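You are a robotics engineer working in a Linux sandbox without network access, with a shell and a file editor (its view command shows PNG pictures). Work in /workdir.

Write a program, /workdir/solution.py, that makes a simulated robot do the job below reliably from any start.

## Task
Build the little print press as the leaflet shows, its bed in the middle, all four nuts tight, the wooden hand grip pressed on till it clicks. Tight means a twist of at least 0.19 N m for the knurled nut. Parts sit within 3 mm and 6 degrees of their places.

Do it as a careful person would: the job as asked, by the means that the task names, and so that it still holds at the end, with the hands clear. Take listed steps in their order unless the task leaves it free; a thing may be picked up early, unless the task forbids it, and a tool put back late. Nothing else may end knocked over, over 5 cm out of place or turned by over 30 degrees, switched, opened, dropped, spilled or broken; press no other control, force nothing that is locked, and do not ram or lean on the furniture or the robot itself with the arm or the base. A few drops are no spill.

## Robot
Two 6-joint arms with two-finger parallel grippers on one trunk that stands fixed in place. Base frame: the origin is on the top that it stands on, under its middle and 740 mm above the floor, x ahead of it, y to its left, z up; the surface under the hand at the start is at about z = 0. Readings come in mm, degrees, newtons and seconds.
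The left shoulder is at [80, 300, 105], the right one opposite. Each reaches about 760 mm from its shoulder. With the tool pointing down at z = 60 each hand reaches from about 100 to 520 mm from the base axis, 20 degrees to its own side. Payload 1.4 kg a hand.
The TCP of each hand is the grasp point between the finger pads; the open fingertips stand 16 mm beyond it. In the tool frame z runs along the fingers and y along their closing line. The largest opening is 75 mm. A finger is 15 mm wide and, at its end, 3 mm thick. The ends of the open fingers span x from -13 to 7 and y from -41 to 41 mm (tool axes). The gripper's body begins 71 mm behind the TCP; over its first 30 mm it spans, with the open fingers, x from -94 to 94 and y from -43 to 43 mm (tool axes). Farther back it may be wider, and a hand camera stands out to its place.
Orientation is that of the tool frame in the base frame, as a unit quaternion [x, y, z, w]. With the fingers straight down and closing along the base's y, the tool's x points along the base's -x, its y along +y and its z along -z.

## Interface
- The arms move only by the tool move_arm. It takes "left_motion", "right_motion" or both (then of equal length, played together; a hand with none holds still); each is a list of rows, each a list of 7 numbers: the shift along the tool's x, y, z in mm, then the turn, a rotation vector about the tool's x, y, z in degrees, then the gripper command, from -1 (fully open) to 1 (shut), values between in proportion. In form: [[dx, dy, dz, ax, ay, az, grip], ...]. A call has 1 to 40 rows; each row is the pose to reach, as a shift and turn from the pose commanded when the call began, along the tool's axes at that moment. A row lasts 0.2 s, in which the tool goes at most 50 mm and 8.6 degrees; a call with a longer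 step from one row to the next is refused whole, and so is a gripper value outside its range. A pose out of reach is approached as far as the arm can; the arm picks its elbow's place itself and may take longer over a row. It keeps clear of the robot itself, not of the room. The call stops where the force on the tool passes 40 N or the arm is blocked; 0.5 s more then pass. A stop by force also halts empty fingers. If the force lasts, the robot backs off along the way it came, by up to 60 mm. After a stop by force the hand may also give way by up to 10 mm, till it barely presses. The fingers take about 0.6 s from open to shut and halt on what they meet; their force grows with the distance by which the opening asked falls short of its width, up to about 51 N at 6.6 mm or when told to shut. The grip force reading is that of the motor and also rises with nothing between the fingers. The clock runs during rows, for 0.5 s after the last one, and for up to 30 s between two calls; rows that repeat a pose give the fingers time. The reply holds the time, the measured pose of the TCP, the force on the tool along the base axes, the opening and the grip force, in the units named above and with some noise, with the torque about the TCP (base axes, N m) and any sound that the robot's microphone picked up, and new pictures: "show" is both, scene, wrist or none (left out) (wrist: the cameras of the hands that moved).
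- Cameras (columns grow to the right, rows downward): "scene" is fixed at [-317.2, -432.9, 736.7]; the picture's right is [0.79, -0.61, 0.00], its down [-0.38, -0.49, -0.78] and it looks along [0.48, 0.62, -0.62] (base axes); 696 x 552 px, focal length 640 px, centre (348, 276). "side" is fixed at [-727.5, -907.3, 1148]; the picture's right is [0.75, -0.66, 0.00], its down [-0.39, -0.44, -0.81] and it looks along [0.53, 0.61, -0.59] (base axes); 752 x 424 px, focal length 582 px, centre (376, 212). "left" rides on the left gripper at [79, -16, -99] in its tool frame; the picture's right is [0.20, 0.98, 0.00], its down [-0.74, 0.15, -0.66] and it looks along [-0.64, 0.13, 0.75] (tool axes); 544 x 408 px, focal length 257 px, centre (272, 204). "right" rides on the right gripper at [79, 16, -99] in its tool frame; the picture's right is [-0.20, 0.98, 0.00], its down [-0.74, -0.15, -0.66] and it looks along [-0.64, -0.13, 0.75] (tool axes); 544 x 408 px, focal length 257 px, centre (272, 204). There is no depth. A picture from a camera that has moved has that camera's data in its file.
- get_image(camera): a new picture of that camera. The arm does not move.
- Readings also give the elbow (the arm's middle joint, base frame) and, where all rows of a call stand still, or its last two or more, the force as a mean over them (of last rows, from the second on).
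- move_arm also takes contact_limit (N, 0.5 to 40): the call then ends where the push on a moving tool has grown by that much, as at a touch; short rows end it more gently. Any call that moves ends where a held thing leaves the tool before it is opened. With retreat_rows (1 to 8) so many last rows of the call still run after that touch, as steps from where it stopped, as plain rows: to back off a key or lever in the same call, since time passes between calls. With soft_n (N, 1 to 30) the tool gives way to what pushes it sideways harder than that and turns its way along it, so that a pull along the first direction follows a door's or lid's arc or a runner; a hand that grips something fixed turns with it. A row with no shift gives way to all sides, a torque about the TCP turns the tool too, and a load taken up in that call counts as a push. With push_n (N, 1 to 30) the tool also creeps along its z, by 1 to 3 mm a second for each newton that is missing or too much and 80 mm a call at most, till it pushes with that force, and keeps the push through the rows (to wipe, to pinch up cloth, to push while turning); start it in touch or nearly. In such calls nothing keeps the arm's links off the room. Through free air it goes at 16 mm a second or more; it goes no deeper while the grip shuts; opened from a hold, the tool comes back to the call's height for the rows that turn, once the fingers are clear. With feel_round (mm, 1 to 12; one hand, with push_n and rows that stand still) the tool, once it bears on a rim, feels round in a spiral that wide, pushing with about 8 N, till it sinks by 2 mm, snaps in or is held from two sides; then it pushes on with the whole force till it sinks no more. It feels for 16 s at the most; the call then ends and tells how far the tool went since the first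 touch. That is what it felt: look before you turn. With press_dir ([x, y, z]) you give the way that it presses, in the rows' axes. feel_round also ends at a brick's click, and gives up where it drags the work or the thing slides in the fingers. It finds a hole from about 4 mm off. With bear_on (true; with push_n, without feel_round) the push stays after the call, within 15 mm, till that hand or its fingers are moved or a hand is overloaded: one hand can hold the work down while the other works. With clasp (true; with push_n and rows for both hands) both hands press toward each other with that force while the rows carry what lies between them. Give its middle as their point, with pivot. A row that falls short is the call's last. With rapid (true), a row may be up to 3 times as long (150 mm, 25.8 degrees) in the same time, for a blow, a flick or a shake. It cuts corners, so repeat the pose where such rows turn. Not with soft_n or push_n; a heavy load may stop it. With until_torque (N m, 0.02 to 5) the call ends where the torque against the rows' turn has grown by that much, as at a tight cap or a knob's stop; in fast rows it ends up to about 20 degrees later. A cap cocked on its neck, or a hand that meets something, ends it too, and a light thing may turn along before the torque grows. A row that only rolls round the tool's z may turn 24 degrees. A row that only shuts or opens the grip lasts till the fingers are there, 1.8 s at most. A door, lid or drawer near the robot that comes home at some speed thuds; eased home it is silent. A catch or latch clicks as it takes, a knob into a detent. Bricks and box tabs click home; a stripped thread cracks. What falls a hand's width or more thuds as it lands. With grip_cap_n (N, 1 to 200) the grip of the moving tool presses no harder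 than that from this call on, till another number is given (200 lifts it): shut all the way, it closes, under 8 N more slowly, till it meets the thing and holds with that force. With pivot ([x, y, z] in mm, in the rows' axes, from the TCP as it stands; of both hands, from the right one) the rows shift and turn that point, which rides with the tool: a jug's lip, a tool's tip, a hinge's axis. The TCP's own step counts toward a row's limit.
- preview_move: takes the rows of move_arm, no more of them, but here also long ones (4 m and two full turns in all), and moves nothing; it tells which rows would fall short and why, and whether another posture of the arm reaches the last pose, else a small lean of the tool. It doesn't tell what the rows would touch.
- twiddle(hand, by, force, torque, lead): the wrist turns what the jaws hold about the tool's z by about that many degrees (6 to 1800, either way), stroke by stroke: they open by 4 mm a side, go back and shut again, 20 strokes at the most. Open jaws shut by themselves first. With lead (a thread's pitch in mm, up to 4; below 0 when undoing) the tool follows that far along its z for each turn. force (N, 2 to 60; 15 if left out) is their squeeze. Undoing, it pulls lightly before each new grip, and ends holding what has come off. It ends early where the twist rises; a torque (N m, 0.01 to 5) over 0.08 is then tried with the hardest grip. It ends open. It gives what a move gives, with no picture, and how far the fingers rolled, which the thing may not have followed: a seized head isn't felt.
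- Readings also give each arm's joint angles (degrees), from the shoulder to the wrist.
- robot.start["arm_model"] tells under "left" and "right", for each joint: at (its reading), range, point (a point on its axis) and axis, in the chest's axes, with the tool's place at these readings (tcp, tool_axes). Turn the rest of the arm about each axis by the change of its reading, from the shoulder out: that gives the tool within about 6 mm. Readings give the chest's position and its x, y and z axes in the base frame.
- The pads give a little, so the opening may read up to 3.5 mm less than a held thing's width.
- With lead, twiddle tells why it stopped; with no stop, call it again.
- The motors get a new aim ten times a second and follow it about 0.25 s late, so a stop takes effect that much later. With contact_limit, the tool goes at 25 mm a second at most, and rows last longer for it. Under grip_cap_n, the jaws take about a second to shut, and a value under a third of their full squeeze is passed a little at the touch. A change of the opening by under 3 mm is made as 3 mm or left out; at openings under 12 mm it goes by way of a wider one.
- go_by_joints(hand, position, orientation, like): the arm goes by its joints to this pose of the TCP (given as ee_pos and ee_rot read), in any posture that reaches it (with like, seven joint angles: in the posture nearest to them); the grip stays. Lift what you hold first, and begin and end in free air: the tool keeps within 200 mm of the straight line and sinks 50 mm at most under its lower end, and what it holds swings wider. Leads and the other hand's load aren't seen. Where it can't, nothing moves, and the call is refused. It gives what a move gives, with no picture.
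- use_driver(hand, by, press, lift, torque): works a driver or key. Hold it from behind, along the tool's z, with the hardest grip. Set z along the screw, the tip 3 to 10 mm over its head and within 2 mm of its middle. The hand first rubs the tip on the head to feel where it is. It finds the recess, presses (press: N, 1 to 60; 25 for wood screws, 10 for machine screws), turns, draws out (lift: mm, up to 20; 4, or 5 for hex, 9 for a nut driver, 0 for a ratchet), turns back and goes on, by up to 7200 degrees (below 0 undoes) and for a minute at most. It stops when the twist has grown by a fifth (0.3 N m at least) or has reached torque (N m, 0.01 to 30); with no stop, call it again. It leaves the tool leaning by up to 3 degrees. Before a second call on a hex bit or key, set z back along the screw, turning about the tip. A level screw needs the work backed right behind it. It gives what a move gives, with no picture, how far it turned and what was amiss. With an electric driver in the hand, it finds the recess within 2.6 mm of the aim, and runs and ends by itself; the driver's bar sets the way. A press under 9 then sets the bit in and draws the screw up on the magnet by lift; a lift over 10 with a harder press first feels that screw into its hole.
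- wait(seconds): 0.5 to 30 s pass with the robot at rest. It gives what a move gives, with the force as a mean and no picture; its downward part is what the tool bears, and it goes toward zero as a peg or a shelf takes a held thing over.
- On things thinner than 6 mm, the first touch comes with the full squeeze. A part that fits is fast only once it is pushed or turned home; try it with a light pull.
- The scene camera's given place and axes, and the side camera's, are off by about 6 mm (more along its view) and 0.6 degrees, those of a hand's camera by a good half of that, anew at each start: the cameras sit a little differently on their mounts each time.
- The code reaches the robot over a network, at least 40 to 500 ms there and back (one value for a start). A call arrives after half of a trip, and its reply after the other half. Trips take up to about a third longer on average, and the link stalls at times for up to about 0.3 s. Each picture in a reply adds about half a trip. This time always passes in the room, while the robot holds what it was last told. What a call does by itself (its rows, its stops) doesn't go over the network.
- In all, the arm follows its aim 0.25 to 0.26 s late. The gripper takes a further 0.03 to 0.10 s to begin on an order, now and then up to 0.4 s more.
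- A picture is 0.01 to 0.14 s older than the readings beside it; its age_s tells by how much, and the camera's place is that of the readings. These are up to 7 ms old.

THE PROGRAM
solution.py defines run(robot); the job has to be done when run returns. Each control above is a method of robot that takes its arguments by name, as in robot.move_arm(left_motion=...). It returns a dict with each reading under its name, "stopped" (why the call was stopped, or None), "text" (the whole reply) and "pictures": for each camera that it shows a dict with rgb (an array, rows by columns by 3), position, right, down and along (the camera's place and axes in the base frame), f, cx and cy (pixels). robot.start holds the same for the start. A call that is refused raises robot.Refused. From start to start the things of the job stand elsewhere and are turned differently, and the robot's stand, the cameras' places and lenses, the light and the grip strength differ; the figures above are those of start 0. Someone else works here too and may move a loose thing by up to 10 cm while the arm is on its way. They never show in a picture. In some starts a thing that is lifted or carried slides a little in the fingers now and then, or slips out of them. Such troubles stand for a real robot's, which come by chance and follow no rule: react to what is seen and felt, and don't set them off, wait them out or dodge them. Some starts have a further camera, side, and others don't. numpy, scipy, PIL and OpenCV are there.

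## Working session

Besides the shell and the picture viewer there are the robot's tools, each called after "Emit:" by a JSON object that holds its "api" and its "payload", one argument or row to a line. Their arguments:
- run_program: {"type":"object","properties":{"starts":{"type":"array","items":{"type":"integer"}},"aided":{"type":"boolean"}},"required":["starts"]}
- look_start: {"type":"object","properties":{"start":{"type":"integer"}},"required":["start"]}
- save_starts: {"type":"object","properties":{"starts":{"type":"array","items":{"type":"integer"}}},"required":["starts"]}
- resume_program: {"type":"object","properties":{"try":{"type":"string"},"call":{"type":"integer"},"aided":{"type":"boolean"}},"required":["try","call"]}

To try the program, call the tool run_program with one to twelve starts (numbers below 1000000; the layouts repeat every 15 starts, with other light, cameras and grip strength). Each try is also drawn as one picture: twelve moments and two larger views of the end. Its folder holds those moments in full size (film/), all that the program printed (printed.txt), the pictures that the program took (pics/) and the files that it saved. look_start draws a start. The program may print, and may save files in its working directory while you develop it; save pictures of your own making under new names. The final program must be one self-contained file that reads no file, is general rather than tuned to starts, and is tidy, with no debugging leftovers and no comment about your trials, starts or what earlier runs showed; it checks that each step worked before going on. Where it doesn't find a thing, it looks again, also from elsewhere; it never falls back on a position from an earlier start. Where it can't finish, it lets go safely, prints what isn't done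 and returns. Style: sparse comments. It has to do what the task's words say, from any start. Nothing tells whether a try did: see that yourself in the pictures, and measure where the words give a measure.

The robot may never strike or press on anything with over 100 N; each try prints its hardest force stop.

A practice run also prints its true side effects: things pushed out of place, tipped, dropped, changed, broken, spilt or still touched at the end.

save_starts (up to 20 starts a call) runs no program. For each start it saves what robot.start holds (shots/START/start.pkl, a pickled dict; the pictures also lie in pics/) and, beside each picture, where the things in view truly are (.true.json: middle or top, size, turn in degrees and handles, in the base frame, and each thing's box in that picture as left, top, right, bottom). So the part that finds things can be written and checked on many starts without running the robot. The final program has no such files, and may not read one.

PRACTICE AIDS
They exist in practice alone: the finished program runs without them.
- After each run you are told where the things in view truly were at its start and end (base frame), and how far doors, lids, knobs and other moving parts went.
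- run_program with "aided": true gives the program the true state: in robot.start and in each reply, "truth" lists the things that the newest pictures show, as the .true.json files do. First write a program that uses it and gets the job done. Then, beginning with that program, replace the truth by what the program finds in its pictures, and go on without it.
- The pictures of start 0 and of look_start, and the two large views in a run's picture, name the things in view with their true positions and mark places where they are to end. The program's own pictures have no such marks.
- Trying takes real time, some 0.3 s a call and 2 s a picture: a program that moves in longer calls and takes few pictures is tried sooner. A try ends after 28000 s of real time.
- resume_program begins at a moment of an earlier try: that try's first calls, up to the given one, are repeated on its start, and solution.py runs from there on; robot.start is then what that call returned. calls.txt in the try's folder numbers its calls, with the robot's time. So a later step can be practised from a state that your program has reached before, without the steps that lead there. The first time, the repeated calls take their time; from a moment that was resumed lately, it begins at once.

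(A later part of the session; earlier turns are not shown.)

```bash
cd /workdir; cat src/f_scene.py
```

```text
# ---------------------------------------------------------------- knowing where things are

UNKNOWNS = 2 * len(ARM_DOUBT) + 6
TABLE, PLATE_TOP, PART = 1, 2, 3


class Thing:
    """A thing on the table (no parent), on the base or in a hand; local is its pose there.

    anchor tells how a place on the table that was measured by an arm moves when that arm's errors are revised.
    lead tells by how much the pictures favour its way of lying over the rival one.
    """

    def __init__(self, kind, local, parent=None):
        self.kind, self.local, self.parent = kind, local, parent
        self.sure, self.done, self.seat = True, False, None
        self.eye, self.nearest, self.evidence, self.lead = None, np.inf, 0.0, np.inf
        self.anchor = np.zeros((6, UNKNOWNS))

    @property
    def at(self):
        return self.parent.at @ self.local if self.parent else self.local

    @property
    def guided(self):
        return bool(self.parent) and self.seat is not None

    def doubt(self, mm, degrees):
        if not self.parent:
            return lying_doubt(self.kind, mm, degrees)
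        return spread(2, 2) if self.guided else spread(min(mm, 4), degrees)


def leaflet_pose(x, y, yaw):
    return flat(x, y, 0, yaw) @ turn(1, 30)


class Leaflet:
    """Finds the standing leaflet by letting every picture vote for its outline."""

    def __init__(self):
        places = itertools.product(range(390, 620, 10), range(-330, 331, 15), range(-24, 25, 4))
        self.poses = np.array([leaflet_pose(*place) for place in places], np.float32)
        self.votes = np.zeros(len(self.poses))
        rim = [((0, y, z), (0, 0, way)) for y in np.linspace(-190, 190, 9) for z, way in ((0, 1), (301, -1))]
        rim += [((0, side * 210, z), (0, -side, 0)) for z in np.linspace(25, 270, 6) for side in (1, -1)]
        self.points = np.float32([[np.add(p, np.multiply(way, side * d)) for p, way in rim for d in (7, 16)] for side in (1, -1)])

    def vote(self, view, free):
        seen = np.float32(inv(view.camera)) @ self.poses
        paint = np.where(free, view.paint("paper"), np.nan).astype(np.float32)
        inside, outside = (cv2.remap(paint, np.float32(view.project(p @ seen[:, :3, :3].transpose(0, 2, 1) + seen[:, None, :3, 3])),
                                     None, cv2.INTER_NEAREST, borderValue=np.nan) for p in self.points)
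        self.votes += np.nansum(inside - outside, 1)

    def obstacles(self):
        return [(LEAFLET, self.poses[self.votes.argmax()].astype(float))] if self.votes.max() > 12 else []


class Scene:
    """The things found so far, and one Kalman filter for the errors of both arms and the base's pose."""

    def __init__(self, robot):
        self.robot = robot
        self.state = np.zeros(UNKNOWNS)
        self.doubt = np.diag(np.r_[ARM_DOUBT, ARM_DOUBT, np.zeros(6)] ** 2)
        self.slots = {side: np.arange(len(ARM_DOUBT)) + i * len(ARM_DOUBT) for i, side in enumerate(("left", "right"))}
        self.arms = [Arm(robot, side, self.state[slot[0]:slot[-1] + 1]) for side, slot in self.slots.items()]
        self.things, self.base, self.leaflet = [], None, Leaflet()
        self.trunk, self.feet = ((shape([arm.foot for arm in self.arms]), np.eye(4)) for shape in (trunk_shape, feet_shape))
        self.stands, self.hints, self.left_edge = {}, [], 415.0
        self.fallen, self.misses = set(), collections.Counter()

    def other(self, arm):
        return self.arms[arm is self.arms[0]]

    def of(self, kind):
        return [thing for thing in self.things if thing.kind.family is kind]

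    def missing(self):
        return [kind for kind in (BASE,) + PARTS if sum(t.sure and t.evidence > 0.8 for t in self.of(kind)) < kind.count]

    def right_edge(self):
        """Farther to the right there is another table, with things that are not of this job."""
        return self.base.at[1, 3] - 630 if self.base else -690

    def within_reach(self, points):
        reach = np.min([np.linalg.norm((points - arm.foot)[..., :2], axis=-1) for arm in self.arms], 0)
        return (reach > 55) & (reach < 640) & (points[..., 0] > -100) & (points[..., 1] > self.right_edge())

    def room(self, arm, skip=(), parked=False):
        other = self.other(arm)
        obstacles = [(thing.kind.shape, thing.at) for thing in self.things if thing not in skip and thing is not arm.load]
        obstacles += [(kind.stand, at) for kind, at in self.stands.items()] + [self.trunk, self.feet]
        obstacles += self.leaflet.obstacles() + other.body(park_joints(other) if parked else other.q)
        return Room(arm, obstacles, self.left_edge)

    def hide(self, view, arms):
        """Rule out the trunk and these arms in a picture, except behind the press or a held part close by."""
        bare = np.ones_like(view.free)
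        for shape, at in [self.trunk] + [part for arm in arms for part in arm.body(arm.q)]:
            view.cover(bare, shape.cages(), at, 2)
        for thing in self.things:
            if thing.parent and thing.sure and apart(view.camera, thing.at)[0] < 220:
                view.cover(bare, thing.kind.shape.cages(), thing.at, 8, 1)
        view.free &= bare

    def glance(self, picture):
        """Use a fixed camera's picture to find the leaflet, and for hints where to look."""
        view = View(picture)
        self.hide(view, self.arms)
        self.leaflet.vote(view, view.free > 0)
        self.search(None, view)

    def calibrate(self, arm):
        """Find the camera's true seat from the outline of the open fingers."""
        fingers, view = Thing(FINGERS, np.eye(4), arm), arm.picture()
        note_view(view, arm)  #D
        return self.measure(arm, view, fingers, spread(0.12, 0.1), least=0.62)

    def look(self, arm, mistrust=0.0):
        view = arm.picture()
        keep = np.exp(-np.linalg.norm(arm.read_q - arm.last_seen) / 30 - 0.01)
        passing = self.slots[arm.side][PASSING]
        self.state[passing] *= keep
        self.doubt[passing] *= keep
        self.doubt[:, passing] *= keep
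        self.doubt[passing, passing] += (1 - keep ** 2 + mistrust ** 2) * ARM_DOUBT[PASSING] ** 2
        arm.last_seen = arm.read_q
        view.camera = arm.at @ arm.mount
        arm.mask(view)
        self.hide(view, [self.other(arm)])
        note_view(view, arm)  #D
        return view

    def slopes(self, arm, view, thing, at):
        """How the filter's state moves a thing in the picture, in the thing's own axes."""
        slopes, slot = adjoint(inv(at)) @ thing.anchor if thing else np.zeros((6, UNKNOWNS)), self.slots[arm.side]
        from_camera = -adjoint(inv(at) @ view.camera)
        slopes[:, slot[16:]] += from_camera
        if thing is None or thing.parent is not arm:
            tool_slopes = jacobian(frames(arm.foot, arm.q)) @ arm.error_terms(arm.read_q)
            slopes[:, slot[:16]] += from_camera @ adjoint(inv(arm.mount)) @ tool_slopes
        if thing and self.base and self.base in (thing, thing.parent):
            slopes[:, -6:] = adjoint(inv(at) @ self.base.at)
        return slopes

    def occluders(self, view, thing, at):
        """What may hide a thing that is at this pose; what rests on it goes along with it."""
        back = inv(view.camera)
        near = [(t.kind.shape, at @ t.local if thing and t.parent is thing else t.at) for t in self.things if t is not thing and t.sure]
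        near += [(kind.stand, place) for kind, place in self.stands.items() if kind is WHEEL]
        return [(shape, back @ place) for shape, place in near if np.linalg.norm((place - at)[:3, 3]) < 230]

    def learn(self, arm, view, thing, fit, own):
        """Share out what a fit tells between the filter and the thing, whose own doubt is given."""
        ray, size = inv(fit.seen)[:3, 3], thing.kind.size
        far = np.linalg.norm(ray)
        slopes = self.slopes(arm, view, thing, thing.at)
        noise = np.linalg.inv(fit.info + np.linalg.inv(spread(300, 300))) + spread(far / 1300, far / size / 8)
        scale = 0.25 * far / view.f / size + 0.008 * thing.kind.rolls + fit.shape.rough / size / max(fit.share, 0.25) / 2
        noise[:3, :3] += np.outer(ray, ray) * scale ** 2
        surprise = log6(inv(thing.at) @ view.camera @ fit.seen)
        weights = np.linalg.inv(slopes @ self.doubt @ slopes.T + own + noise)
        strain = surprise @ weights @ surprise
        note("   learn", thing.kind.name, "d", surprise[:3], np.degrees(surprise[3:]), "strain %.1f" % strain)  #D
        # A weak fit of a loose thing may be a false one: ask more of it, and leave room to take its step back.
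        loose = thing.parent is None and thing is not self.base
        weakness = loose * ramp(-fit.quality, -0.9, -0.6)
        if strain > 60 - 46 * weakness:
            return False
        gain, false = self.doubt @ slopes.T @ weights, min(0.8, 0.5 * weakness + loose * (strain / 50) ** 2)
        step = gain @ surprise
        self.state += step
        self.doubt += false * np.outer(step, step) - (1 - false) * gain @ slopes @ self.doubt
        self.doubt = (self.doubt + self.doubt.T) / 2
        thing.local = thing.local @ exp6(own @ weights @ surprise)
        for other in self.things:
            other.local = other.local @ exp6(adjoint(inv(other.at)) @ other.anchor @ step)
            stand = self.stands.get(other.kind)
            if stand is not None and apart(stand, other.at)[0] < 45:
                self.stands[other.kind] = stand @ exp6(adjoint(inv(stand)) @ other.anchor @ step)
        if loose:
            slopes[:, self.slots[arm.side][PASSING]] = 0
            thing.anchor = thing.anchor - adjoint(thing.at) @ own @ np.linalg.inv(own + noise) @ slopes
        if self.base:
            self.base.local = self.base.local @ exp6(self.state[-6:])
            self.state[-6:] = 0
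        view.camera = arm.at @ arm.mount
        return True

    def floor(self, at):
        """The height of what a thing would lie on there."""
        below = [(kind.stand, place) for kind, place in self.stands.items()] + [(BASE.shape, t.at) for t in self.of(BASE) if t.sure]
        tops = [shape.centres[0, 2] + shape.halves[0, 2] for shape, place in below
                if np.all(np.abs((inv(place) @ at)[:2, 3] - shape.centres[0, :2]) < shape.halves[0, :2])]
        return max(tops, default=0.0)

    def places(self, kind, at, eye):
        """Poses on the line of sight from eye at which a thing would be borne, each with how unlikely it is."""
        def on(level):
            return shift(*(at[:3, 3] - eye) * (level - at[2, 3]) / (at[2, 3] - eye[2])) @ at

        lying = on(kind.rise if kind is BASE else self.floor(at) + kind.rise)
        if kind.home not in self.stands:
            return [(on(z), 0.0) for z in kind.perches] + [(lying, 0.07 * bool(kind.perches))]
        perched = on(kind.perches[-1])
        x, y = (inv(self.stands[kind.home]) @ perched)[:2, 3]
        off = np.hypot(x / 2, np.abs(np.subtract(kind.slots, y)).min())
        if off > 25 or abs(perched[2, 3] - lying[2, 3]) < 1:
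            return [(lying, 0.0)]
        return [(perched, 0.1 * ramp(off, 5, 14)), (lying, 0.08 * ramp(-off, -12, -4))]

    def measure(self, arm, view, thing, *doubts, least=0.55):
        """Fit a thing where it is expected, within ever wider doubts. Tells whether it was there."""
        kind, loose = thing.kind, thing.parent is None and thing is not self.base
        places, fits = [(thing.at, 0.0)], []
        if loose:
            places = self.places(kind, thing.at, thing.at[:3, 3] + UP if thing.eye is None else thing.eye)
            if kind in (BRASS, WHEEL):
                places += [(at @ turn(2, 180), odds + 0.03) for at, odds in places[:1]]
        for tier, own in enumerate(doubts):
            for at, odds in places:
                slopes = self.slopes(arm, view, thing, at)
                doubt = slopes @ self.doubt @ slopes.T + own + spread(0.4, 0.4)
                found = locate(view, kind.shape, inv(view.camera) @ at, doubt, self.occluders(view, thing, at), odds + 0.06 * tier)
                fits += [(fit, own) for fit in found]
            fit, own = max(fits, key=lambda option: option[0].merit(0.3 if loose else 0.05))
            if fit.quality > 0.78 and fit.strain() < 25:
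                break
        note_fit("measure", kind, fit)  #D
        if fit.quality < least + loose * kind.family.plain or (loose and fit.colour < 0.15):
            return False
        if thing is self.base:
            self.doubt[-6:, -6:] += own
            own = np.zeros((6, 6))
        before, thing.local = thing.local, view.camera @ fit.guess if loose else thing.local
        if not self.learn(arm, view, thing, fit, own):
            thing.local = before
            return False
        if thing.parent is not arm and not thing.guided:
            self.sighted(view, thing, fit)
        return True

    def sighted(self, view, thing, fit):
        kind, thing.eye = thing.kind, view.camera[:3, 3]
        thing.evidence += fit.quality * min(1, fit.share + 0.2)
        if kind.rival and np.isfinite(thing.lead):
            guess = fit.seen @ turn(2, 180)
            thing.lead = 0.7 * thing.lead + fit.support() - Fit(view, kind.rival.shape, guess, spread(1, 1), fit.others, 0, guess).support()
            note("   lead", thing.lead, fit.support())  #D
            if thing.lead < 0:
                thing.kind, thing.local, thing.lead = kind.rival, thing.local @ turn(2, 180), -thing.lead
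        # Beyond the things the table may end at a wall.
        self.left_edge = max(self.left_edge, (thing.at[1, 3] + 125) * (thing.evidence > 0.8))
        if kind.stand and abs(thing.at[2, 3] - kind.perches[0]) < 3 and apart(self.stands.get(kind, thing.at), thing.at)[0] < 45:
            self.stands[kind] = flat(*thing.at[:2, 3], 0, heading(thing.at))
            if kind is BRASS and not self.of(STEEL):
                # The steel roller is hard to tell from the wood that it mirrors: check the next cradle for it.
                self.things.append(Thing(STEEL, thing.at @ shift(y=STEEL.slots[0])))
                self.things[-1].sure, self.things[-1].anchor = False, thing.anchor

    def forget(self, thing):
        self.things.remove(thing)
        if thing.evidence <= 1:
            self.stands.pop(thing.kind, None)
        else:
            self.hints += [(thing.kind.family, carry(shift(*thing.at[:2, 3]) @ turn(2, a), (70, 0, 8))) for a in range(0, 360, 60)]

    def share(self, view, thing):
        """How much of a thing's outline should show in a picture."""
        seen = inv(view.camera) @ thing.at
        near = 0 < seen[2, 3] and np.linalg.norm(seen[:3, 3]) < 250 + 2 * thing.kind.size
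        return near and Outline(view, thing.kind.shape, seen, self.occluders(view, thing, thing.at)).share

    def in_view(self, view, thing):
        if self.base not in (thing, thing.parent or thing):
            return self.share(view, thing) > 0.72
        return self.share(view, thing) > (0.22 if thing is self.base and not thing.sure else 0.5)

    def scan(self, arm, view, things):
        """Check these loose things if the picture shows them, then search it for what is missing."""
        for thing in sorted(things, key=lambda t: -t.kind.size):
            if not (thing.guided and thing.sure) and self.in_view(view, thing):
                missed, thing.sure = not thing.sure, self.measure(arm, view, thing, thing.doubt(3, 3))
                if not thing.sure and (missed or 0 < thing.evidence < 0.8) and thing is not self.base:
                    self.forget(thing)
        self.search(arm, view)

    def search(self, arm, view):
        """Look for missing things on each patch of their paint that nothing explains yet."""
        if arm and self.fallen.intersection(self.missing()) and self.base and self.base.sure and self.share(view, self.base) > 0.08:
            self.measure(arm, view, self.base, lying_doubt(BASE, 0.3, 0.15), least=0.7)
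        for colours in ALIKE:
            missing = self.missing()
            kinds = [kind for family in (BASE,) + PARTS for kind in [family] + family.tumbles * (family in self.fallen)
                     if kind.shape.colour in colours and (family in missing or len(colours) > 1)]
            wanted = {kind.family for kind in kinds if kind.family in missing}
            for pixels in self.patches(view, colours, bool(wanted & self.fallen - {BASE})) if wanted else ():
                self.identify(arm, view, pixels, kinds)

    def patches(self, view, colours, on_press):
        """Patches of these paints beside the known things, and if asked also broad ones on the press."""
        ground, dark = np.full_like(view.free, TABLE), view.paint("black") > 0.5
        alike = colours + ("grey", "white", "teal") * ("black" in colours)
        for thing in sorted((t for t in self.things if t.sure), key=lambda t: t.at[2, 3]):
            bare = on_press and self.base in (thing, thing.parent) and thing.kind.shape.colour not in alike
            view.cover(ground, thing.kind.shape.cages(), thing.at, 3 if on_press and not bare else 1,
                       bare * (PLATE_TOP if thing is self.base else PART))
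        for shape, at in self.leaflet.obstacles():
            view.cover(ground, shape.cages(), at)
        painted = np.uint8(np.max([view.paint(colour) for colour in colours], 0) > 0.45) * view.free
        broad = cv2.morphologyEx(painted * ((ground > 0) & ~(dark & (ground == PLATE_TOP))), cv2.MORPH_OPEN, np.ones((5, 5)))
        mask = broad | cv2.morphologyEx(painted * (ground == TABLE), cv2.MORPH_OPEN, np.ones((2, 2)))
        _, labels, stats, _ = cv2.connectedComponentsWithStats(cv2.morphologyEx(mask, cv2.MORPH_CLOSE, np.ones((3, 3))))
        areas = stats[1:, cv2.CC_STAT_AREA]
        return [np.argwhere(labels == i + 1)[:, ::-1] for i in np.argsort(-areas)[:14] if areas[i] > 30]

    def ledges(self, kind, view, pixel):
        """The heights at which a fallen part that shows there could be lying on the press."""
        if kind.family not in self.fallen or kind is BASE or not (self.base and self.base.sure):
            return []
        top = max([PLATE + 22] + [t.at[2, 3] + t.kind.shape.bounds()[1][2] for t in self.things if t.done])
        return [z for z in np.arange(PLATE, top + 6, 12) + kind.rise
                if np.all(np.abs(carry(inv(self.base.at), view.on_level(pixel, z + kind.core[:, 2].mean()))[:2]) < (90, 110))]

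    def identify(self, arm, view, pixels, kinds):
        """Let these kinds compete for a patch; where none wins or it is too far off, keep it as a hint."""
        middle, eye, options = pixels.mean(0), view.camera[:3, 3], []
        for kind in kinds:
            level = min(self.places(kind, shift(*view.on_level(middle, 12)), eye), key=lambda place: place[1])[0][2, 3]
            for z, askew in [(level, False)] + [(z, True) for z in self.ledges(kind, view, middle)]:
                spot = view.on_level(middle, z + 10 if askew else 12)
                area = cv2.contourArea(cv2.convexHull(np.float32(view.project(carry(inv(view.camera) @ flat(*spot[:2], z, 45), kind.core)))))
                if self.within_reach(spot) and 0.22 * area < len(pixels) < (8 if kind is GUIDE else 3) * area:
                    self.hints.append((kind.family, spot * (1, 1, 0.2 if askew else 1)))
                    if arm and np.linalg.norm(spot - eye) < (200 if askew else 290) + 2 * kind.size:
                        options += [(score, kind, at, askew) for score, at in proposals(view, kind, pixels, z)]
        options.sort(key=lambda option: -option[0])
        finds = []
        for score, kind, at, askew in options[:8 if any(option[3] for option in options) else 5]:
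            if score > max(0.2, 0.6 * options[0][0]):
                fit = self.fit_anew(arm, view, kind, at, askew)
                painted = fit.colour > 0.25 or askew and kind is STEEL
                if painted and fit.share > (0.6 if kind is not BASE else 0.33 if self.base else 0.45):
                    merit = fit.merit() + 0.2 * fit.covers(pixels) - 0.02 * (kind.count == 0) - 0.04 * askew
                    finds.append((merit, fit, kind, askew))
        if finds:
            _, fit, kind, askew = max(finds, key=lambda find: find[0])
            if fit.quality > 0.64 + kind.family.plain + max(0, 0.8 - fit.share) * (kind is not BASE) and kind.family in self.missing():
                self.adopt(arm, view, kind, fit, askew)

    def fit_anew(self, arm, view, kind, at, askew):
        slopes, ray = self.slopes(arm, view, None, at), (inv(at) @ view.camera)[:3, 3]
        doubt = spread(1.5 + kind.size / 35, (1 if kind.rolls else 12, 12, 6) if askew else (1, 1, 5))
        errors = slopes @ self.doubt @ slopes.T
        doubt[3:, 3:] += errors[3:, 3:]
        doubt[:3, :3] += np.outer(ray, ray) * ((errors[2, 2] + (50 if askew else 16 * bool(kind.perches))) / ray[2] ** 2 + 0.01 ** 2)
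        others = self.occluders(view, self.base if kind is BASE else None, at)
        fit = max(locate(view, kind.shape, inv(view.camera) @ at, doubt, others, rounds=2 if askew else 1), key=Fit.merit)
        note_fit("anew" + "*" * askew, kind, fit)  #D
        return fit

    def lodged(self, kind, seen, eye):
        """The pose close to this on the line of sight at which a part rests on the press, if there is one."""
        press, points = [t for t in self.things if t.done or t is self.base], np.vstack([kind.hull[:, :3], kind.core])
        for step in sorted(np.arange(-0.07, 0.08, 0.01), key=abs):
            at = shift(*(seen[:3, 3] - eye) * step) @ seen
            if -3.5 < min(t.kind.shape.distance(carry(inv(t.at) @ at, points)).min() for t in press) < 1:
                return at
        return None

    def adopt(self, arm, view, kind, fit, askew):
        """Take a new find for a thing that had gone astray, or else for one not seen before."""
        seen, eye = view.camera @ fit.seen, view.camera[:3, 3]
        if askew:
            at = self.lodged(kind, seen, eye)
            if at is None or any(t.done and apart(t.at, seen)[0] < 12 for t in self.of(kind.family)):
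                return
            thing, own = Thing(kind, inv(self.base.at) @ at, self.base), spread(1.5, 3)
        else:
            at, _ = min(self.places(kind, seen, eye), key=lambda place: apart(place[0], seen)[0] + 100 * place[1])
            thing, own = Thing(kind, flat(*at[:3, 3], heading(at))), lying_doubt(kind, 30, 20) + spread((0, 0, 4 * (kind is GUIDE)), 0)
        # From afar, what lies right beside its like is the same one seen again.
        blurred = np.linalg.norm(fit.seen[:3, 3]) / 30
        clash = [t for t in self.things if t.kind.shape.distance(carry(inv(t.at) @ thing.at, kind.core)).min()
                 < blurred * (t.kind.family is kind.family and not t.done) - 4]
        firm = [t for t in clash if t.sure and (t.parent or t is self.base or t.evidence > fit.quality - 0.2)]
        if any(kind is not BASE or not t.parent for t in firm):
            return
        old = self.base
        if kind is BASE:
            self.base = thing
            self.doubt[-6:], self.doubt[:, -6:] = 0, 0
            self.doubt[-6:, -6:], own = own, np.zeros((6, 6))
        if not self.learn(arm, view, thing, fit, own):
            self.base = old
        elif kind is BASE and old:
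            self.base, old.sure = old, True
            old.local = min((thing.local @ m for m, _ in BASE.turns), key=lambda m: apart(m, old.local)[1])
            self.doubt[-6:], self.doubt[:, -6:] = 0, 0
            self.doubt[-6:, -6:] = lying_doubt(BASE, 3, 2)
            self.sighted(view, old, fit)
        else:
            for ghost in clash:
                if ghost not in firm and ghost is not self.base:
                    self.forget(ghost)
            kin = self.of(kind.family)
            if len(kin) == kind.family.count:
                self.forget(min((t for t in kin if not t.sure or t.evidence <= 0.8), key=lambda t: (t.sure, apart(t.at, thing.at)[0])))
            self.things.append(thing)
            thing.lead = 0.0 if kind.family in self.fallen else np.inf
            self.sighted(view, thing, fit)
            thing.nearest = np.linalg.norm(fit.seen[:3, 3])
            note("found", kind.name, thing.at[:3, 3], heading(thing.at), "tumbled" * (kind.count == 0), thing.at[2, :3] if askew else "")  #D


def lying_doubt(kind, mm, degrees):
    return spread((mm, mm, 0.7 if kind.perches else 0.2), (0.2, 0.2, degrees))


def held_doubt(thing, mm):
    """A held thing can slide and turn between the pads, but hardly out of their plane."""
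    pads = adjoint(inv(thing.local) @ shift(z=8))
    return pads @ spread((mm, 0.25, mm), (0.5, 1.3 * mm, 0.5)) @ pads.T


def park_joints(arm):
    return np.array([8.0 * arm.sign, -25, 12, 78, 0, 0])
```

```bash
cd /workdir; cat src/h_job.py
```

```text
# ---------------------------------------------------------------- the job

class Job:
    def __init__(self, robot):
        self.robot, self.scene = robot, Scene(robot)
        self.survey = Survey(self.scene)
        self.seats = {kind: list(kind.seats) for kind in PARTS}
        self.centred, self.slides, self.lag = False, [], 1.5

    # -- getting about

    def travel(self, arm, goal):
        """Take the arm to these joint angles on a clear way, with the other arm parked."""
        self.park(self.scene.other(arm))
        self.drive(arm, goal)

    def park(self, arm):
        if np.abs(arm.q - park_joints(arm)).max() > 8:
            self.drive(arm, park_joints(arm))

    def drive(self, arm, goal):
        for _ in range(3):
            room, hand = self.scene.room(arm), arm.hand(max(arm.gap, arm.opening))
            stops = next(filter(arm.may, itertools.islice(room.routes(arm.q, goal, hand), 12)), None)
            arrived = stops is not None and arm.follow(stops)
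            note("no way", arm.side, stops is None, arm.q, goal) if not arrived else None  #D
            arm.check_hold()
            if arrived:
                return
            self.edge_out(arm, room, hand)
        raise Trouble("no clear way for the arm")

    def edge_out(self, arm, room, hand):
        """Make a short move to where there is more room, upward if that will do."""
        steps = joints(arm.foot, np.array([shift(*RNG.normal((0, 0, 6), 11)) @ arm.at @ exp6(np.r_[0, 0, 0, RNG.normal(0, 0.05, 3)])
                                           for _ in range(80)]))
        steps = [q for q in steps if leeway(arm.foot, q - room.offset) > 1.5 and np.abs(q - arm.q).max() < 20]
        steps.sort(key=lambda q: -sum(room.clearance(p, hand) for p in ((arm.q + q) / 2, q)) - frames(arm.foot, q)[-1][2, 3] / 2)
        for q in steps[:8]:
            if arm.may([arm.q, q]):
                arm.follow([arm.q, q])
                return

    # -- looking

    def start(self):
        scene = self.scene
        for name, picture in self.robot.start["pictures"].items():
            if name not in ("left", "right"):
                scene.glance(picture)
        for arm in scene.arms:
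            calibrated = scene.calibrate(arm)
            arm.follow([arm.q, park_joints(arm)])
            if not calibrated:
                scene.calibrate(arm)
        self.overlook()
        self.explore(lambda: not scene.missing(), 20)

    def overlook(self):
        self.scene.glance(self.robot.get_image(camera="scene")["pictures"]["scene"])

    def explore(self, enough, limit):
        scene = self.scene
        for _ in range(limit):
            choice = None if enough() else self.survey.next_view()
            if choice is None:
                break
            arm, q = choice
            arm.opening = OPEN
            try:
                self.travel(arm, q)
            except Trouble as trouble:
                print(f"Trouble: {trouble}.")
            view = scene.look(arm)
            scene.leaflet.vote(view, view.free > 0)
            scene.scan(arm, view, scene.things)
            self.survey.mark(arm, view)

    def find_base(self, arm, view):
        """Measure the base; where little of it shows, the blocks on its posts stand in."""
        scene, found = self.scene, False
        if scene.share(view, scene.base) < 0.12:
            for block in scene.of(TALL) + scene.of(YOKE):
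                if block.done and scene.share(view, block) > 0.25:
                    found |= scene.measure(arm, view, block, spread(0.4, 0.4), least=0.65)
        doubts = [lying_doubt(BASE, 0.3, 0.15)] + [lying_doubt(BASE, 8, 4)] * (not found)
        if not (scene.measure(arm, view, scene.base, *doubts, least=0.45) or found):
            scene.base.sure = False
            scene.search(arm, view)
            self.survey.start_over()
            raise Trouble("the base is not where it was")

    def follow(self, arm, view, kind, *slides):
        """Measure the bed or the brass roller, which have play on the press."""
        thing = self.scene.of(kind)[0]
        found = self.scene.measure(arm, view, thing, *(spread((mm, 0.5, 0.3), (0.2, 0.2, 0.4)) for mm in slides), least=0.6)
        thing.local = flat(*thing.local[:2, 3], thing.seat[2, 3], heading(thing.local))
        return found

    def sight(self, arm, base=True):
        """Measure the held thing, and the base with it."""
        scene, thing = self.scene, arm.load
        view = scene.look(arm)
        arm.check_hold()
        if base:
            self.find_base(arm, view)
            if thing.kind in BEARERS:
                self.follow(arm, view, BEARERS[thing.kind], 0.7)
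        doubts = [held_doubt(thing, mm) for mm in (1, 4, 12)]
        if scene.share(view, thing) > 0.1 and not scene.measure(arm, view, thing, *doubts, least=0.5):
            thing.sure = False
            raise Trouble(f"the {thing.kind.name} cannot be made out in the hand")

    def target(self, kind, seat):
        """A seat as it truly is: it goes with the part that bears it."""
        if kind not in BEARERS:
            return seat
        bearer = self.scene.of(BEARERS[kind])[0]
        return bearer.local @ inv(bearer.seat) @ seat

    def offset(self, thing, seat):
        """How far a part's ends are from their places at most, as last seen."""
        ends = [(side * thing.kind.span, 0, 0) for side in (1, -1)]
        return np.abs(carry(inv(self.scene.base.at @ self.target(thing.kind, seat)) @ thing.at, ends) - ends).max(0)

    def tilt(self, thing):
        return np.degrees(np.arccos(min(1, (inv(self.scene.base.at) @ thing.at)[2, 2])))

    # -- picking up and putting down

    def pick(self, move):
        """Take the thing as planned. Tells False where it has to be planned anew."""
        scene, source = self.scene, move.source
        arm, thing, kind, planned = source.arm, source.thing, source.kind, source.at @ move.take
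        arm.opening = OPEN
        self.travel(arm, joints(arm.foot, planned @ move.grip @ shift(z=-source.standoff)))
        view = scene.look(arm)
        if kind.family in scene.fallen and thing.nearest > 230 and not thing.guided:
            # From afar, the ways in which it may lie are hard to tell apart.
            thing.sure, thing.nearest = False, 0
            scene.search(arm, view)
            if thing not in scene.things:
                scene.things[-1].nearest = 0
                return False
        thing.sure = scene.measure(arm, view, thing, thing.doubt(4, 4))
        scene.scan(arm, view, [t for t in scene.things if t is not thing and apart(t.at, planned)[0] < 110 + t.kind.size / 2])
        if not thing.sure or thing.kind is not kind or apart(thing.at, planned)[0] > 15:
            arm.failed += [planned @ move.grip] * (not thing.sure)
            self.survey.start_over()
            return False
        reach = on_table(arm, kind, thing.at, scene.room(arm, [thing]), [move.grip], source.pinch)
        turns = [apart(thing.at @ m, planned)[1] for m, _ in reach.turns]
        if min(turns) > 15 or not np.isfinite(reach.cost(0, np.argmin(turns))):
            return False
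        take = reach.turns[np.argmin(turns)][0]
        self.grasp(reach, thing, take @ move.grip)
        at = thing.at @ take
        lift = LIFT if thing.parent is None else POST_TOP + 17 + kind.rise - at[2, 3]
        held = inv(arm.at) @ at
        thing.local, thing.parent, arm.load = shift(held[0, 3], 0, held[2, 3]) @ pose(move.grip[:3, :3].T), arm, thing
        thing.anchor = 0 * thing.anchor
        arm.line(shift(z=lift) @ arm.at, 8)
        arm.check_hold()
        return True

    def grasp(self, reach, thing, grip):
        """From the standoff, close the fingers on a part; grip is the tool's pose in its axes."""
        arm, kind, opening, tool = reach.arm, reach.kind, reach.opening, thing.at @ grip
        small = kind.size < 70
        back, near = tool @ shift(z=-reach.standoff), shift(z=-22 if small else -30)
        arm.fingers(opening)
        if not arm.may([arm.q] + [joints(arm.foot, tool @ step) for step in (near, np.eye(4))]):
            raise Trouble(f"the arm's own body is in the way to the {kind.name}")
        arm.line(tool @ near)
        if not thing.guided:
            # A small part shows its distance only from close by, but then better than the arm's readings do.
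            view = self.scene.look(arm, mistrust=3 * small)
            seen = self.scene.measure(arm, view, thing, thing.doubt(10 if small else 2.5, 3), least=0.45)
            if np.any(np.greater(apart(tool, thing.at @ grip), (30, 12))) or not seen and self.scene.share(view, thing) > 0.5:
                arm.line(back)
                raise Trouble(f"the {kind.name} is not where it was")
            tool = thing.at @ grip
            back = tool @ shift(z=-reach.standoff)
        arm.settle(tool @ near, 1.5, tool[:3, 2], tries=2)
        if not arm.line(tool, 8, contact_limit=8):
            short = -(inv(tool) @ arm.at)[2, 3]
            if short > 7:
                arm.line(back)
                raise Trouble(f"the fingers met something on the way to the {kind.name}")
            tool = tool @ shift(z=-short - 1.5)
        arm.settle(tool, 0.8, tool[:3, 0], tries=2)
        arm.fingers(0)
        note("GRIP", kind.name, "gap", arm.gap, "off", log6(inv(tool) @ arm.at)[:3])  #D
        if not arm.holds(kind):
            arm.fingers(opening)
            arm.line(back)
            raise Trouble(f"the fingers missed the {kind.name}")

    def let_go(self, arm, parent, local):
        thing, arm.load = arm.load, None
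        thing.parent, thing.local = parent, local
        arm.fingers(min(OPEN, thing.kind.width + 7))

    def put_down(self, goal, put):
        arm, thing, at = goal.arm, goal.arm.load, goal.at @ put
        self.travel(arm, joints(arm.foot, shift(z=LIFT) @ at @ inv(thing.local)))
        if thing.sure:
            planned = thing.local
            self.sight(arm, base=False)
            reach = on_table(arm, thing.kind, goal.at, self.scene.room(arm), [inv(thing.local)], turns=[(put, 0)])
            reach.margin = -2
            if np.hypot(*apart(planned, thing.local)) > 3 and not np.isfinite(reach.cost(0, 0)):
                raise Slip(f"the {thing.kind.name} has slid in the fingers")
            arm.line(shift(z=8) @ at @ inv(thing.local))
            arm.settle(shift(z=8) @ at @ inv(thing.local), 2, tries=1)
        aloft = carry(at, thing.kind.hull[:, :3])[:, 2].min() > 8
        arm.line(shift(z=0 if aloft else -4) @ at @ inv(thing.local), 2, contact_limit=4, free=False)
        thing.sure &= arm.holds(thing.kind)
        self.let_go(arm, None, shift(*(thing.at - at)[:2, 3]) @ goal.at)
        arm.fingers(min(OPEN, thing.kind.width + 2 * PLAY))
        arm.line(arm.at @ shift(z=-STANDOFF))
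        thing.kind, thing.eye, thing.nearest = goal.rest, None, 0 if goal.rest is thing.kind else np.inf

    def lay_down(self, arm):
        """Put the held thing on the table, wherever this grip allows."""
        thing, room = arm.load, self.scene.room(arm, parked=True)
        ways = thing.kind.ways_down(thing.kind)
        for count, at in enumerate(itertools.islice(free_places(self.scene, thing, thing.kind), 900)):
            goal = on_table(arm, thing.kind, at, room, [inv(thing.local)], turns=ways)
            cost, put = goal.best(0)
            if cost < 1 + count / 25:
                return self.put_down(goal, put)
        raise Trouble(f"no place to put the {thing.kind.name} down")

    def empty(self, arm):
        """After trouble: lay down what the hand still holds, or note that it fell."""
        thing = arm.load
        for _ in range(3):
            if arm.load and arm.gap > 3:
                thing.sure &= arm.holds(thing.kind)
                try:
                    self.lay_down(arm)
                except Trouble as trouble:
                    print(f"Trouble: {trouble}.")
        if arm.load:
            if arm.gap > 3:
                arm.line(shift(z=-thing.at[2, 3]) @ arm.at, 4, contact_limit=5, free=False)
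            self.let_go(arm, None, flat(*thing.at[:2, 3], thing.kind.rise, heading(thing.at)))
            thing.sure, thing.eye = False, None
            arm.line(arm.at @ shift(z=-25))
        if not thing.sure:
            self.scene.fallen.add(thing.kind.family)
            thing.nearest = np.inf
            self.survey.start_over()
            self.overlook()
            self.explore(lambda: thing.kind.family not in self.scene.missing(), 6)

    def carry_out(self, move):
        """Make a planned move. Where a grip or a way of putting fails, it is chosen less readily from then on."""
        source, goal = move.source, move.goal
        tool = source.at @ move.take @ move.grip
        try:
            if self.pick(move):
                tool = goal.at @ move.put @ move.grip
                if goal.seat is None:
                    self.put_down(goal, move.put)
                else:
                    self.deliver(goal.arm, goal.seat, move.put)
        except Trouble as trouble:
            if not isinstance(trouble, Slip):
                source.arm.failed.append(tool)
            raise

    # -- fitting

    def insert(self, arm, seat):
        """Bring the held part onto its guides and along them, till it is nearly on its seat."""
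        base, thing, kind = self.scene.base, arm.load, arm.load.kind
        way, rise = way_in(kind, seat)
        goal, slack = STOPS.get(kind, (0.0, np.clip(kind.entry / 2.5, 2.5, 8)))

        def tool(distance, nudge=np.eye(4)):
            return base.at @ shift(*(way * distance)) @ self.target(kind, seat) @ nudge @ inv(thing.local)

        def distance():
            return (inv(base.at) @ thing.at - self.target(kind, seat))[:3, 3] @ way

        def fits():
            reach = on_press(arm, kind, base, seat, self.scene.room(arm), [inv(thing.local)])
            reach.margin = -2
            return np.isfinite(reach.cost(0, 0))

        self.travel(arm, joints(arm.foot, tool(rise)))
        self.sight(arm)
        if rise > kind.entry + 25:
            arm.settle(tool(rise), 2, tries=2)
        # One camera judges least well along its line of sight: later tries go mostly that way.
        for attempt, u in enumerate((0, 0, 1, -1, 2, -2, 0, 1.4, -1.4, 3, -3, 0.7, -0.7)):
            if not fits():
                raise Trouble(f"the {kind.name} has slid in the fingers")
            v, yaw = RNG.uniform(-1, 1, 2) * min(1.5, 0.2 * attempt)
            nudge = shift(0, v, u) if kind is WHEEL else flat(u, v, 0, yaw)
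            arm.line(tool(kind.entry + 5), 8)
            self.sight(arm)
            ends = carry(thing.local, [(side * kind.span, 0, 0) for side in (1, -1)])
            arm.settle(tool(kind.entry + 2.5, nudge), 0.65, base.at[:3, :3] @ way, ends)
            first = max(goal - 1.5, kind.entry - 7)
            arm.line(tool(first, nudge), 2, contact_limit=5, free=False)
            note("peck", kind.name, "dist", distance(), "aim", first, arm.force)  #D
            arm.check_hold()
            if distance() < max(first + 3, 2.6):
                for _ in range(3):
                    if distance() > goal + 8:
                        arm.line(tool(goal + 5), 5, contact_limit=8, free=False)
                if goal - 0.5 < distance() < goal + 8:
                    arm.line(tool(goal - 1.5), 2, contact_limit=4, free=False)
                self.sight(arm)
                note("down", kind.name, distance(), self.offset(thing, seat), arm.force, self.tilt(thing))  #D
                # A part that is well within its guides slides the last bit by itself.
                limits = np.where(np.abs(way) > 0.5, slack, 2.5 if kind.entry < 10 or kind.rolls and kind is not WHEEL else 6)
                if np.all(self.offset(thing, shift(*(way * goal)) @ seat) < limits) and (kind is not LINO or self.tilt(thing) < 2):
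                    return
        raise Trouble(f"the {kind.name} does not go onto its guides")

    def deliver(self, arm, seat, put):
        """Put the held part on its guides and let go."""
        scene, thing, kind = self.scene, arm.load, arm.load.kind
        way, rise = way_in(kind, seat)
        try:
            self.insert(arm, seat @ put)
        except Trouble as trouble:
            away = (inv(scene.base.at) @ thing.at - seat)[:3, 3]
            if np.linalg.norm(away - way * (away @ way)) > 12 or away @ way > rise + 10:
                raise
            if arm.gap > 3:
                arm.line(shift(*scene.base.at[:3, :3] @ way * (rise - away @ way)) @ arm.at, 6)
                raise
            print(f"Trouble: {trouble}.")
            scene.fallen.add(kind)
        self.let_go(arm, scene.base, shift(*way * STOPS.get(kind, (0.0,))[0]) @ self.target(kind, seat))
        thing.seat, thing.sure = seat, True
        arm.line(arm.at @ shift(z=-50) if kind is WHEEL else shift(z=rise - STOPS.get(kind, (0.0,))[0]) @ arm.at, 10)
        arm.fingers(OPEN if kind is not NUT else NUT.width + 12)
        if kind is NUT and kind not in scene.fallen:
            return
        view = scene.look(arm)
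        self.find_base(arm, view)
        if kind in BEARERS:
            self.follow(arm, view, BEARERS[kind], 0.7)
        if not scene.measure(arm, view, thing, spread(1.5, 1), spread(5, 5), least=0.5):
            raise self.lost(thing)
        note("inspect", kind.name, thing.sure, log6(inv(self.target(kind, seat)) @ thing.local)[:3], self.offset(thing, seat), self.tilt(thing))  #D

    def finish(self, thing):
        """Complete the step for a part that is on its guides. Tells False where it sits badly."""
        kind, seat, off = thing.kind, thing.seat, self.offset(thing, thing.seat)
        if kind is NUT:
            self.fasten(thing, seat)
        elif kind is WHEEL:
            self.clamp(thing, seat)
        elif np.any(off > (2.6, 2.6, 3)) or kind is LINO and self.tilt(thing) > 1.5:
            return False
        thing.local = flat(*thing.local[:2, 3], seat[2, 3], heading(thing.local)) if kind in (BED, BRASS, TALL, YOKE) else self.target(kind, seat)
        thing.done = True
        if kind is BRASS:
            self.seats[WHEEL] = [other for other in WHEEL.seats if other[0, 0] * seat[0, 0] > 0]
        return True

    def fasten(self, nut, seat):
        """Run a nut down with a light grip that slips when it seats, then tighten it."""
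        scene, wide, squeeze = self.scene, NUT.width + 12, 1.6
        arm, tools = longest_stroke(scene, nut)
        angle = 10 * (len(tools) - 1)
        note("stroke", arm.side, angle, np.degrees(np.arccos(-tools[0][2, 2])))  #D

        def at(tool, z=0.0):
            return shift(*nut.at[:3, 3] + z * UP) @ tool

        def sweep(opening, poses, free):
            arm.opening = opening
            reads = [arm.as_read(joints(arm.foot, tool)) for tool in poses]
            arm.play([arm.sent] + reads[:-1:2] + reads[-1:], 45, 22, free, rapid=True)

        def height():
            view = scene.look(arm)
            self.find_base(arm, view)
            if not scene.measure(arm, view, nut, spread((0.1, 0.1, 2), 0.1)):
                raise self.lost(nut)
            return nut.local[2, 3] - seat[2, 3]

        arm.opening = wide
        self.travel(arm, joints(arm.foot, at(tools[0], 18)))
        left = height()
        arm.line(at(tools[0]))
        arm.settle(at(tools[0]), 1, tries=2)
        for _ in range(16):
            before, seated = left, left < 0.3
            for _ in range(0 if seated else int(np.ceil(400 / angle))):
                sweep(NUT.width - squeeze, [at(tool, -1.2 * i / len(tools)) for i, tool in enumerate(tools)], False)
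                seated = arm.twist > 0.17
                note("S", arm.gap, arm.force, arm.moment)  #D
                nut.local = shift(z=-LEAD * angle / 360 * (not seated)) @ nut.local
                sweep(wide, [at(tool) for tool in tools[::-1]], True)
                if seated:
                    break
            left = height()
            note("left", left, seated)  #D
            if (seated or left < 0.3) and self.tighten(arm, at(tools[0]), nut, angle):
                arm.line(shift(z=25) @ arm.at)
                if height() > 2.5:
                    raise Trouble("a nut is stuck on its thread")
                return
            squeeze = min(4.0, squeeze + 0.5 * (before - left < 0.4))
        raise Trouble("a nut does not run down")

    def tighten(self, arm, tool, nut, limit):
        """Turn a nut in small steps with a full grip. Tells whether it came tight within the limit."""
        arm.settle(tool, 1, tries=2)
        idle = max(0.0, arm.twist)
        arm.fingers(0)
        centre, start, angle, twists = shift(*carry(arm.read @ inv(arm.at), nut.at[:3, 3])), arm.sent, 0.0, [0.0]

        def tight():
            return sum(twists[-2:]) / 2 >= TIGHT or sum(twists[-6:]) / 6 >= 0.8 * TIGHT

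        while angle < limit and not tight():
            angle += np.clip((TIGHT - twists[-1]) / 0.03, 2.5, 6 + len(twists))
            arm.play([centre @ turn(2, -angle) @ inv(centre) @ start], free=False)
            twists.append(arm.twist - idle)
        note("T", idle, angle, np.array(twists))  #D
        # Let the wrist unwind before the fingers open.
        arm.play([centre @ turn(2, 2.5 - angle) @ inv(centre) @ start], free=False)
        arm.fingers(NUT.width + 12)
        if angle >= limit:
            arm.line(tool, 20, 8)
        return tight()

    def clamp(self, wheel, seat):
        """Squeeze the wheel home against the yoke, so that the loose base is not pushed."""
        scene = self.scene
        for _, arm, grip in clamps(scene, seat)[:4]:
            def tool(distance):
                return scene.base.at @ seat @ grip @ shift(z=-distance)

            arm.opening = CLAMP
            self.travel(arm, joints(arm.foot, tool(40)))
            self.find_base(arm, scene.look(arm))
            arm.settle(tool(25), 1, tries=2)
            arm.line(tool(0), 4, contact_limit=6)
            arm.settle(tool(0), 0.8, tries=3)
            for force in (12, 30, 200):
                arm.fingers(0, grip_cap_n=force)
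                note("squeeze", force, arm.gap)  #D
            arm.fingers(CLAMP)
            arm.line(tool(50))
            if any(arm.clicked for arm in scene.arms):
                return
            view = scene.look(arm)
            self.find_base(arm, view)
            if not scene.measure(arm, view, wheel, spread((2, 0.3, 0.3), 1), least=0.4):
                raise self.lost(wheel)
        raise Trouble("the hand grip does not click home")

    def lost(self, thing):
        """Note that a part has left the press, so that it is looked for."""
        thing.sure = False
        self.scene.fallen.add(thing.kind)
        self.survey.start_over()
        return Trouble(f"the {thing.kind.name} is not on the press")

    def bed_offset(self):
        """How far the bed is from the middle, by a look at each of its ends."""
        scene, bed, offsets = self.scene, self.scene.of(BED)[0], []
        self.explore(lambda: scene.base.sure, 12)
        for arm, q in bed_views(scene):
            arm.opening = OPEN
            self.travel(arm, q)
            view = scene.look(arm)
            self.find_base(arm, view)
            if self.follow(arm, view, BED, 2.5, 12):
                offsets.append(bed.local[1, 3])
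                scene.of(LINO)[0].local = self.target(LINO, LINO.seats[0])
        note("BED", np.array(offsets))  #D
        if not offsets or np.ptp(offsets) > 3:
            raise Trouble("the bed cannot be made out")
        return np.mean(offsets)

    def centre_bed(self):
        """Check that the bed is in the middle, and slide it there by one end if it is not."""
        scene, bed, off = self.scene, self.scene.of(BED)[0], self.bed_offset()
        self.centred = abs(off) < min(2.0, 1.2 + 0.25 * len(self.slides))
        if self.centred:
            return
        # The bed lags behind the soft arm: allow for that as the last slide has shown.
        if self.slides:
            self.lag = np.clip(self.lag + 0.7 * off * np.sign(self.slides[-1]), 0, 4)
        reaches = [on_table(arm, BED_ENDS, bed.at, scene.room(arm, [bed], parked=True), opening=63) for arm in scene.arms]
        move = best_move([(reach, reach) for reach in reaches])
        if move is None:
            raise Trouble("no way to the bed's ends")
        arm, way = move.source.arm, scene.base.at[:3, 1]
        arm.opening = OPEN
        self.travel(arm, joints(arm.foot, bed.at @ move.take @ move.grip @ shift(z=-STANDOFF)))
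        self.find_base(arm, scene.look(arm))
        self.grasp(move.source, bed, move.take @ move.grip)
        self.slides.append(off)
        goal = arm.at[:3, 3] @ way - off - self.lag * np.sign(off)
        for _ in range(5):
            left = goal - arm.at[:3, 3] @ way
            note("slide", left, arm.force)  #D
            if abs(left) > 0.4:
                arm.play([shift(*left * way) @ arm.sent], 2, free=False, contact_limit=8)
        arm.fingers(move.source.opening)
        arm.line(arm.at @ shift(z=-STANDOFF))
        for thing in (bed, scene.of(LINO)[0]):
            thing.local = shift(y=-off) @ thing.local

    # -- the order of things

    def advance(self, kind):
        """Do the next thing that brings a part of this kind nearer to its seat."""
        scene = self.scene

        def waiting():
            return [thing for thing in scene.of(kind) if thing.sure and not thing.done]

        self.explore(lambda: waiting() and scene.base and scene.base.sure, 12)
        if not (waiting() and scene.base and scene.base.sure):
            scene.fallen.add(kind)
            self.survey.start_over()
            raise Trouble(f"no {BASE.name if waiting() else kind.name} found")
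        placed = sorted((thing for thing in waiting() if thing.parent), key=lambda thing: thing.guided)[:1]
        if placed and placed[0].guided and self.finish(placed[0]):
            return
        if kind is BRASS and len(self.seats[kind]) > 1 and not placed:
            self.seats[kind] = axle_sides(scene)
        seats = [seat for seat in self.seats[kind] if not any(thing.done and thing.seat is seat for thing in scene.of(kind))]
        upright = [thing for thing in placed or waiting() if thing.kind is kind]
        choices = [upright] * bool(upright) + [[thing] for thing in placed or waiting() if thing.kind is not kind]
        for things, pinch in itertools.product(choices, range(3)):
            goals = seat_goals(scene, things, seats, pinch) if things is upright else turn_goals(scene, things[0], things[0].kind)
            move = plan(scene, things, goals, pinch)
            if move:
                note("PLAN", kind.name, move.source.arm.side, "cost", move.cost, "from", move.source.at[:3, 3], "to", move.goal.at[:3, 3], "grip", move.grip[:3, 3], np.degrees(np.arccos(-move.grip[2, 2])) * np.sign(-move.grip[2, 0]), move.goal.seat is not None, pinch, move.source.kind.flips)  #D
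                return self.carry_out(move)
        for thing in waiting():
            thing.sure = False
        self.survey.start_over()
        raise Trouble(f"no way to take the {kind.name} to its place")

    def persist(self, step, enough, troubles):
        """Repeat a step till it is done, clearing up after each trouble."""
        for _ in range(5 * troubles):
            if enough():
                return True
            note_state(self)  #D
            try:
                step()
            except Trouble as trouble:
                print(f"Trouble: {trouble}.")
                note("TROUBLE", trouble)  #D
                for arm in self.scene.arms:
                    if arm.load:
                        self.empty(arm)
                troubles -= 1
                if not troubles:
                    break
        return enough()

    def done(self, kind):
        return sum(thing.done for thing in self.scene.of(kind)) == kind.count

    def build(self):
        """Follow the leaflet, as far as the steps work out."""
        for kind in PARTS:
            # The nuts are gone over a second time, since one may ease as its neighbour is tightened.
            for _ in range(2 if kind is NUT else 1):
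                for thing in self.scene.of(kind):
                    thing.done = False
                if not self.persist(lambda: self.advance(kind), lambda: self.done(kind), 7 + 2 * kind.count):
                    return
        self.persist(self.centre_bed, lambda: self.centred, 4)

    def undone(self):
        return [kind.name for kind in PARTS if not self.done(kind)] + ["bed in the middle"] * (not self.centred)


def run(robot):
    job = Job(robot)
    for step in (job.start, job.build, *(functools.partial(job.park, arm) for arm in job.scene.arms)):
        try:
            step()
        except Trouble as trouble:
            print(f"Trouble: {trouble}.")
    print("Not done: " + ", ".join(job.undone()) if job.undone() else "The press is built.")
```

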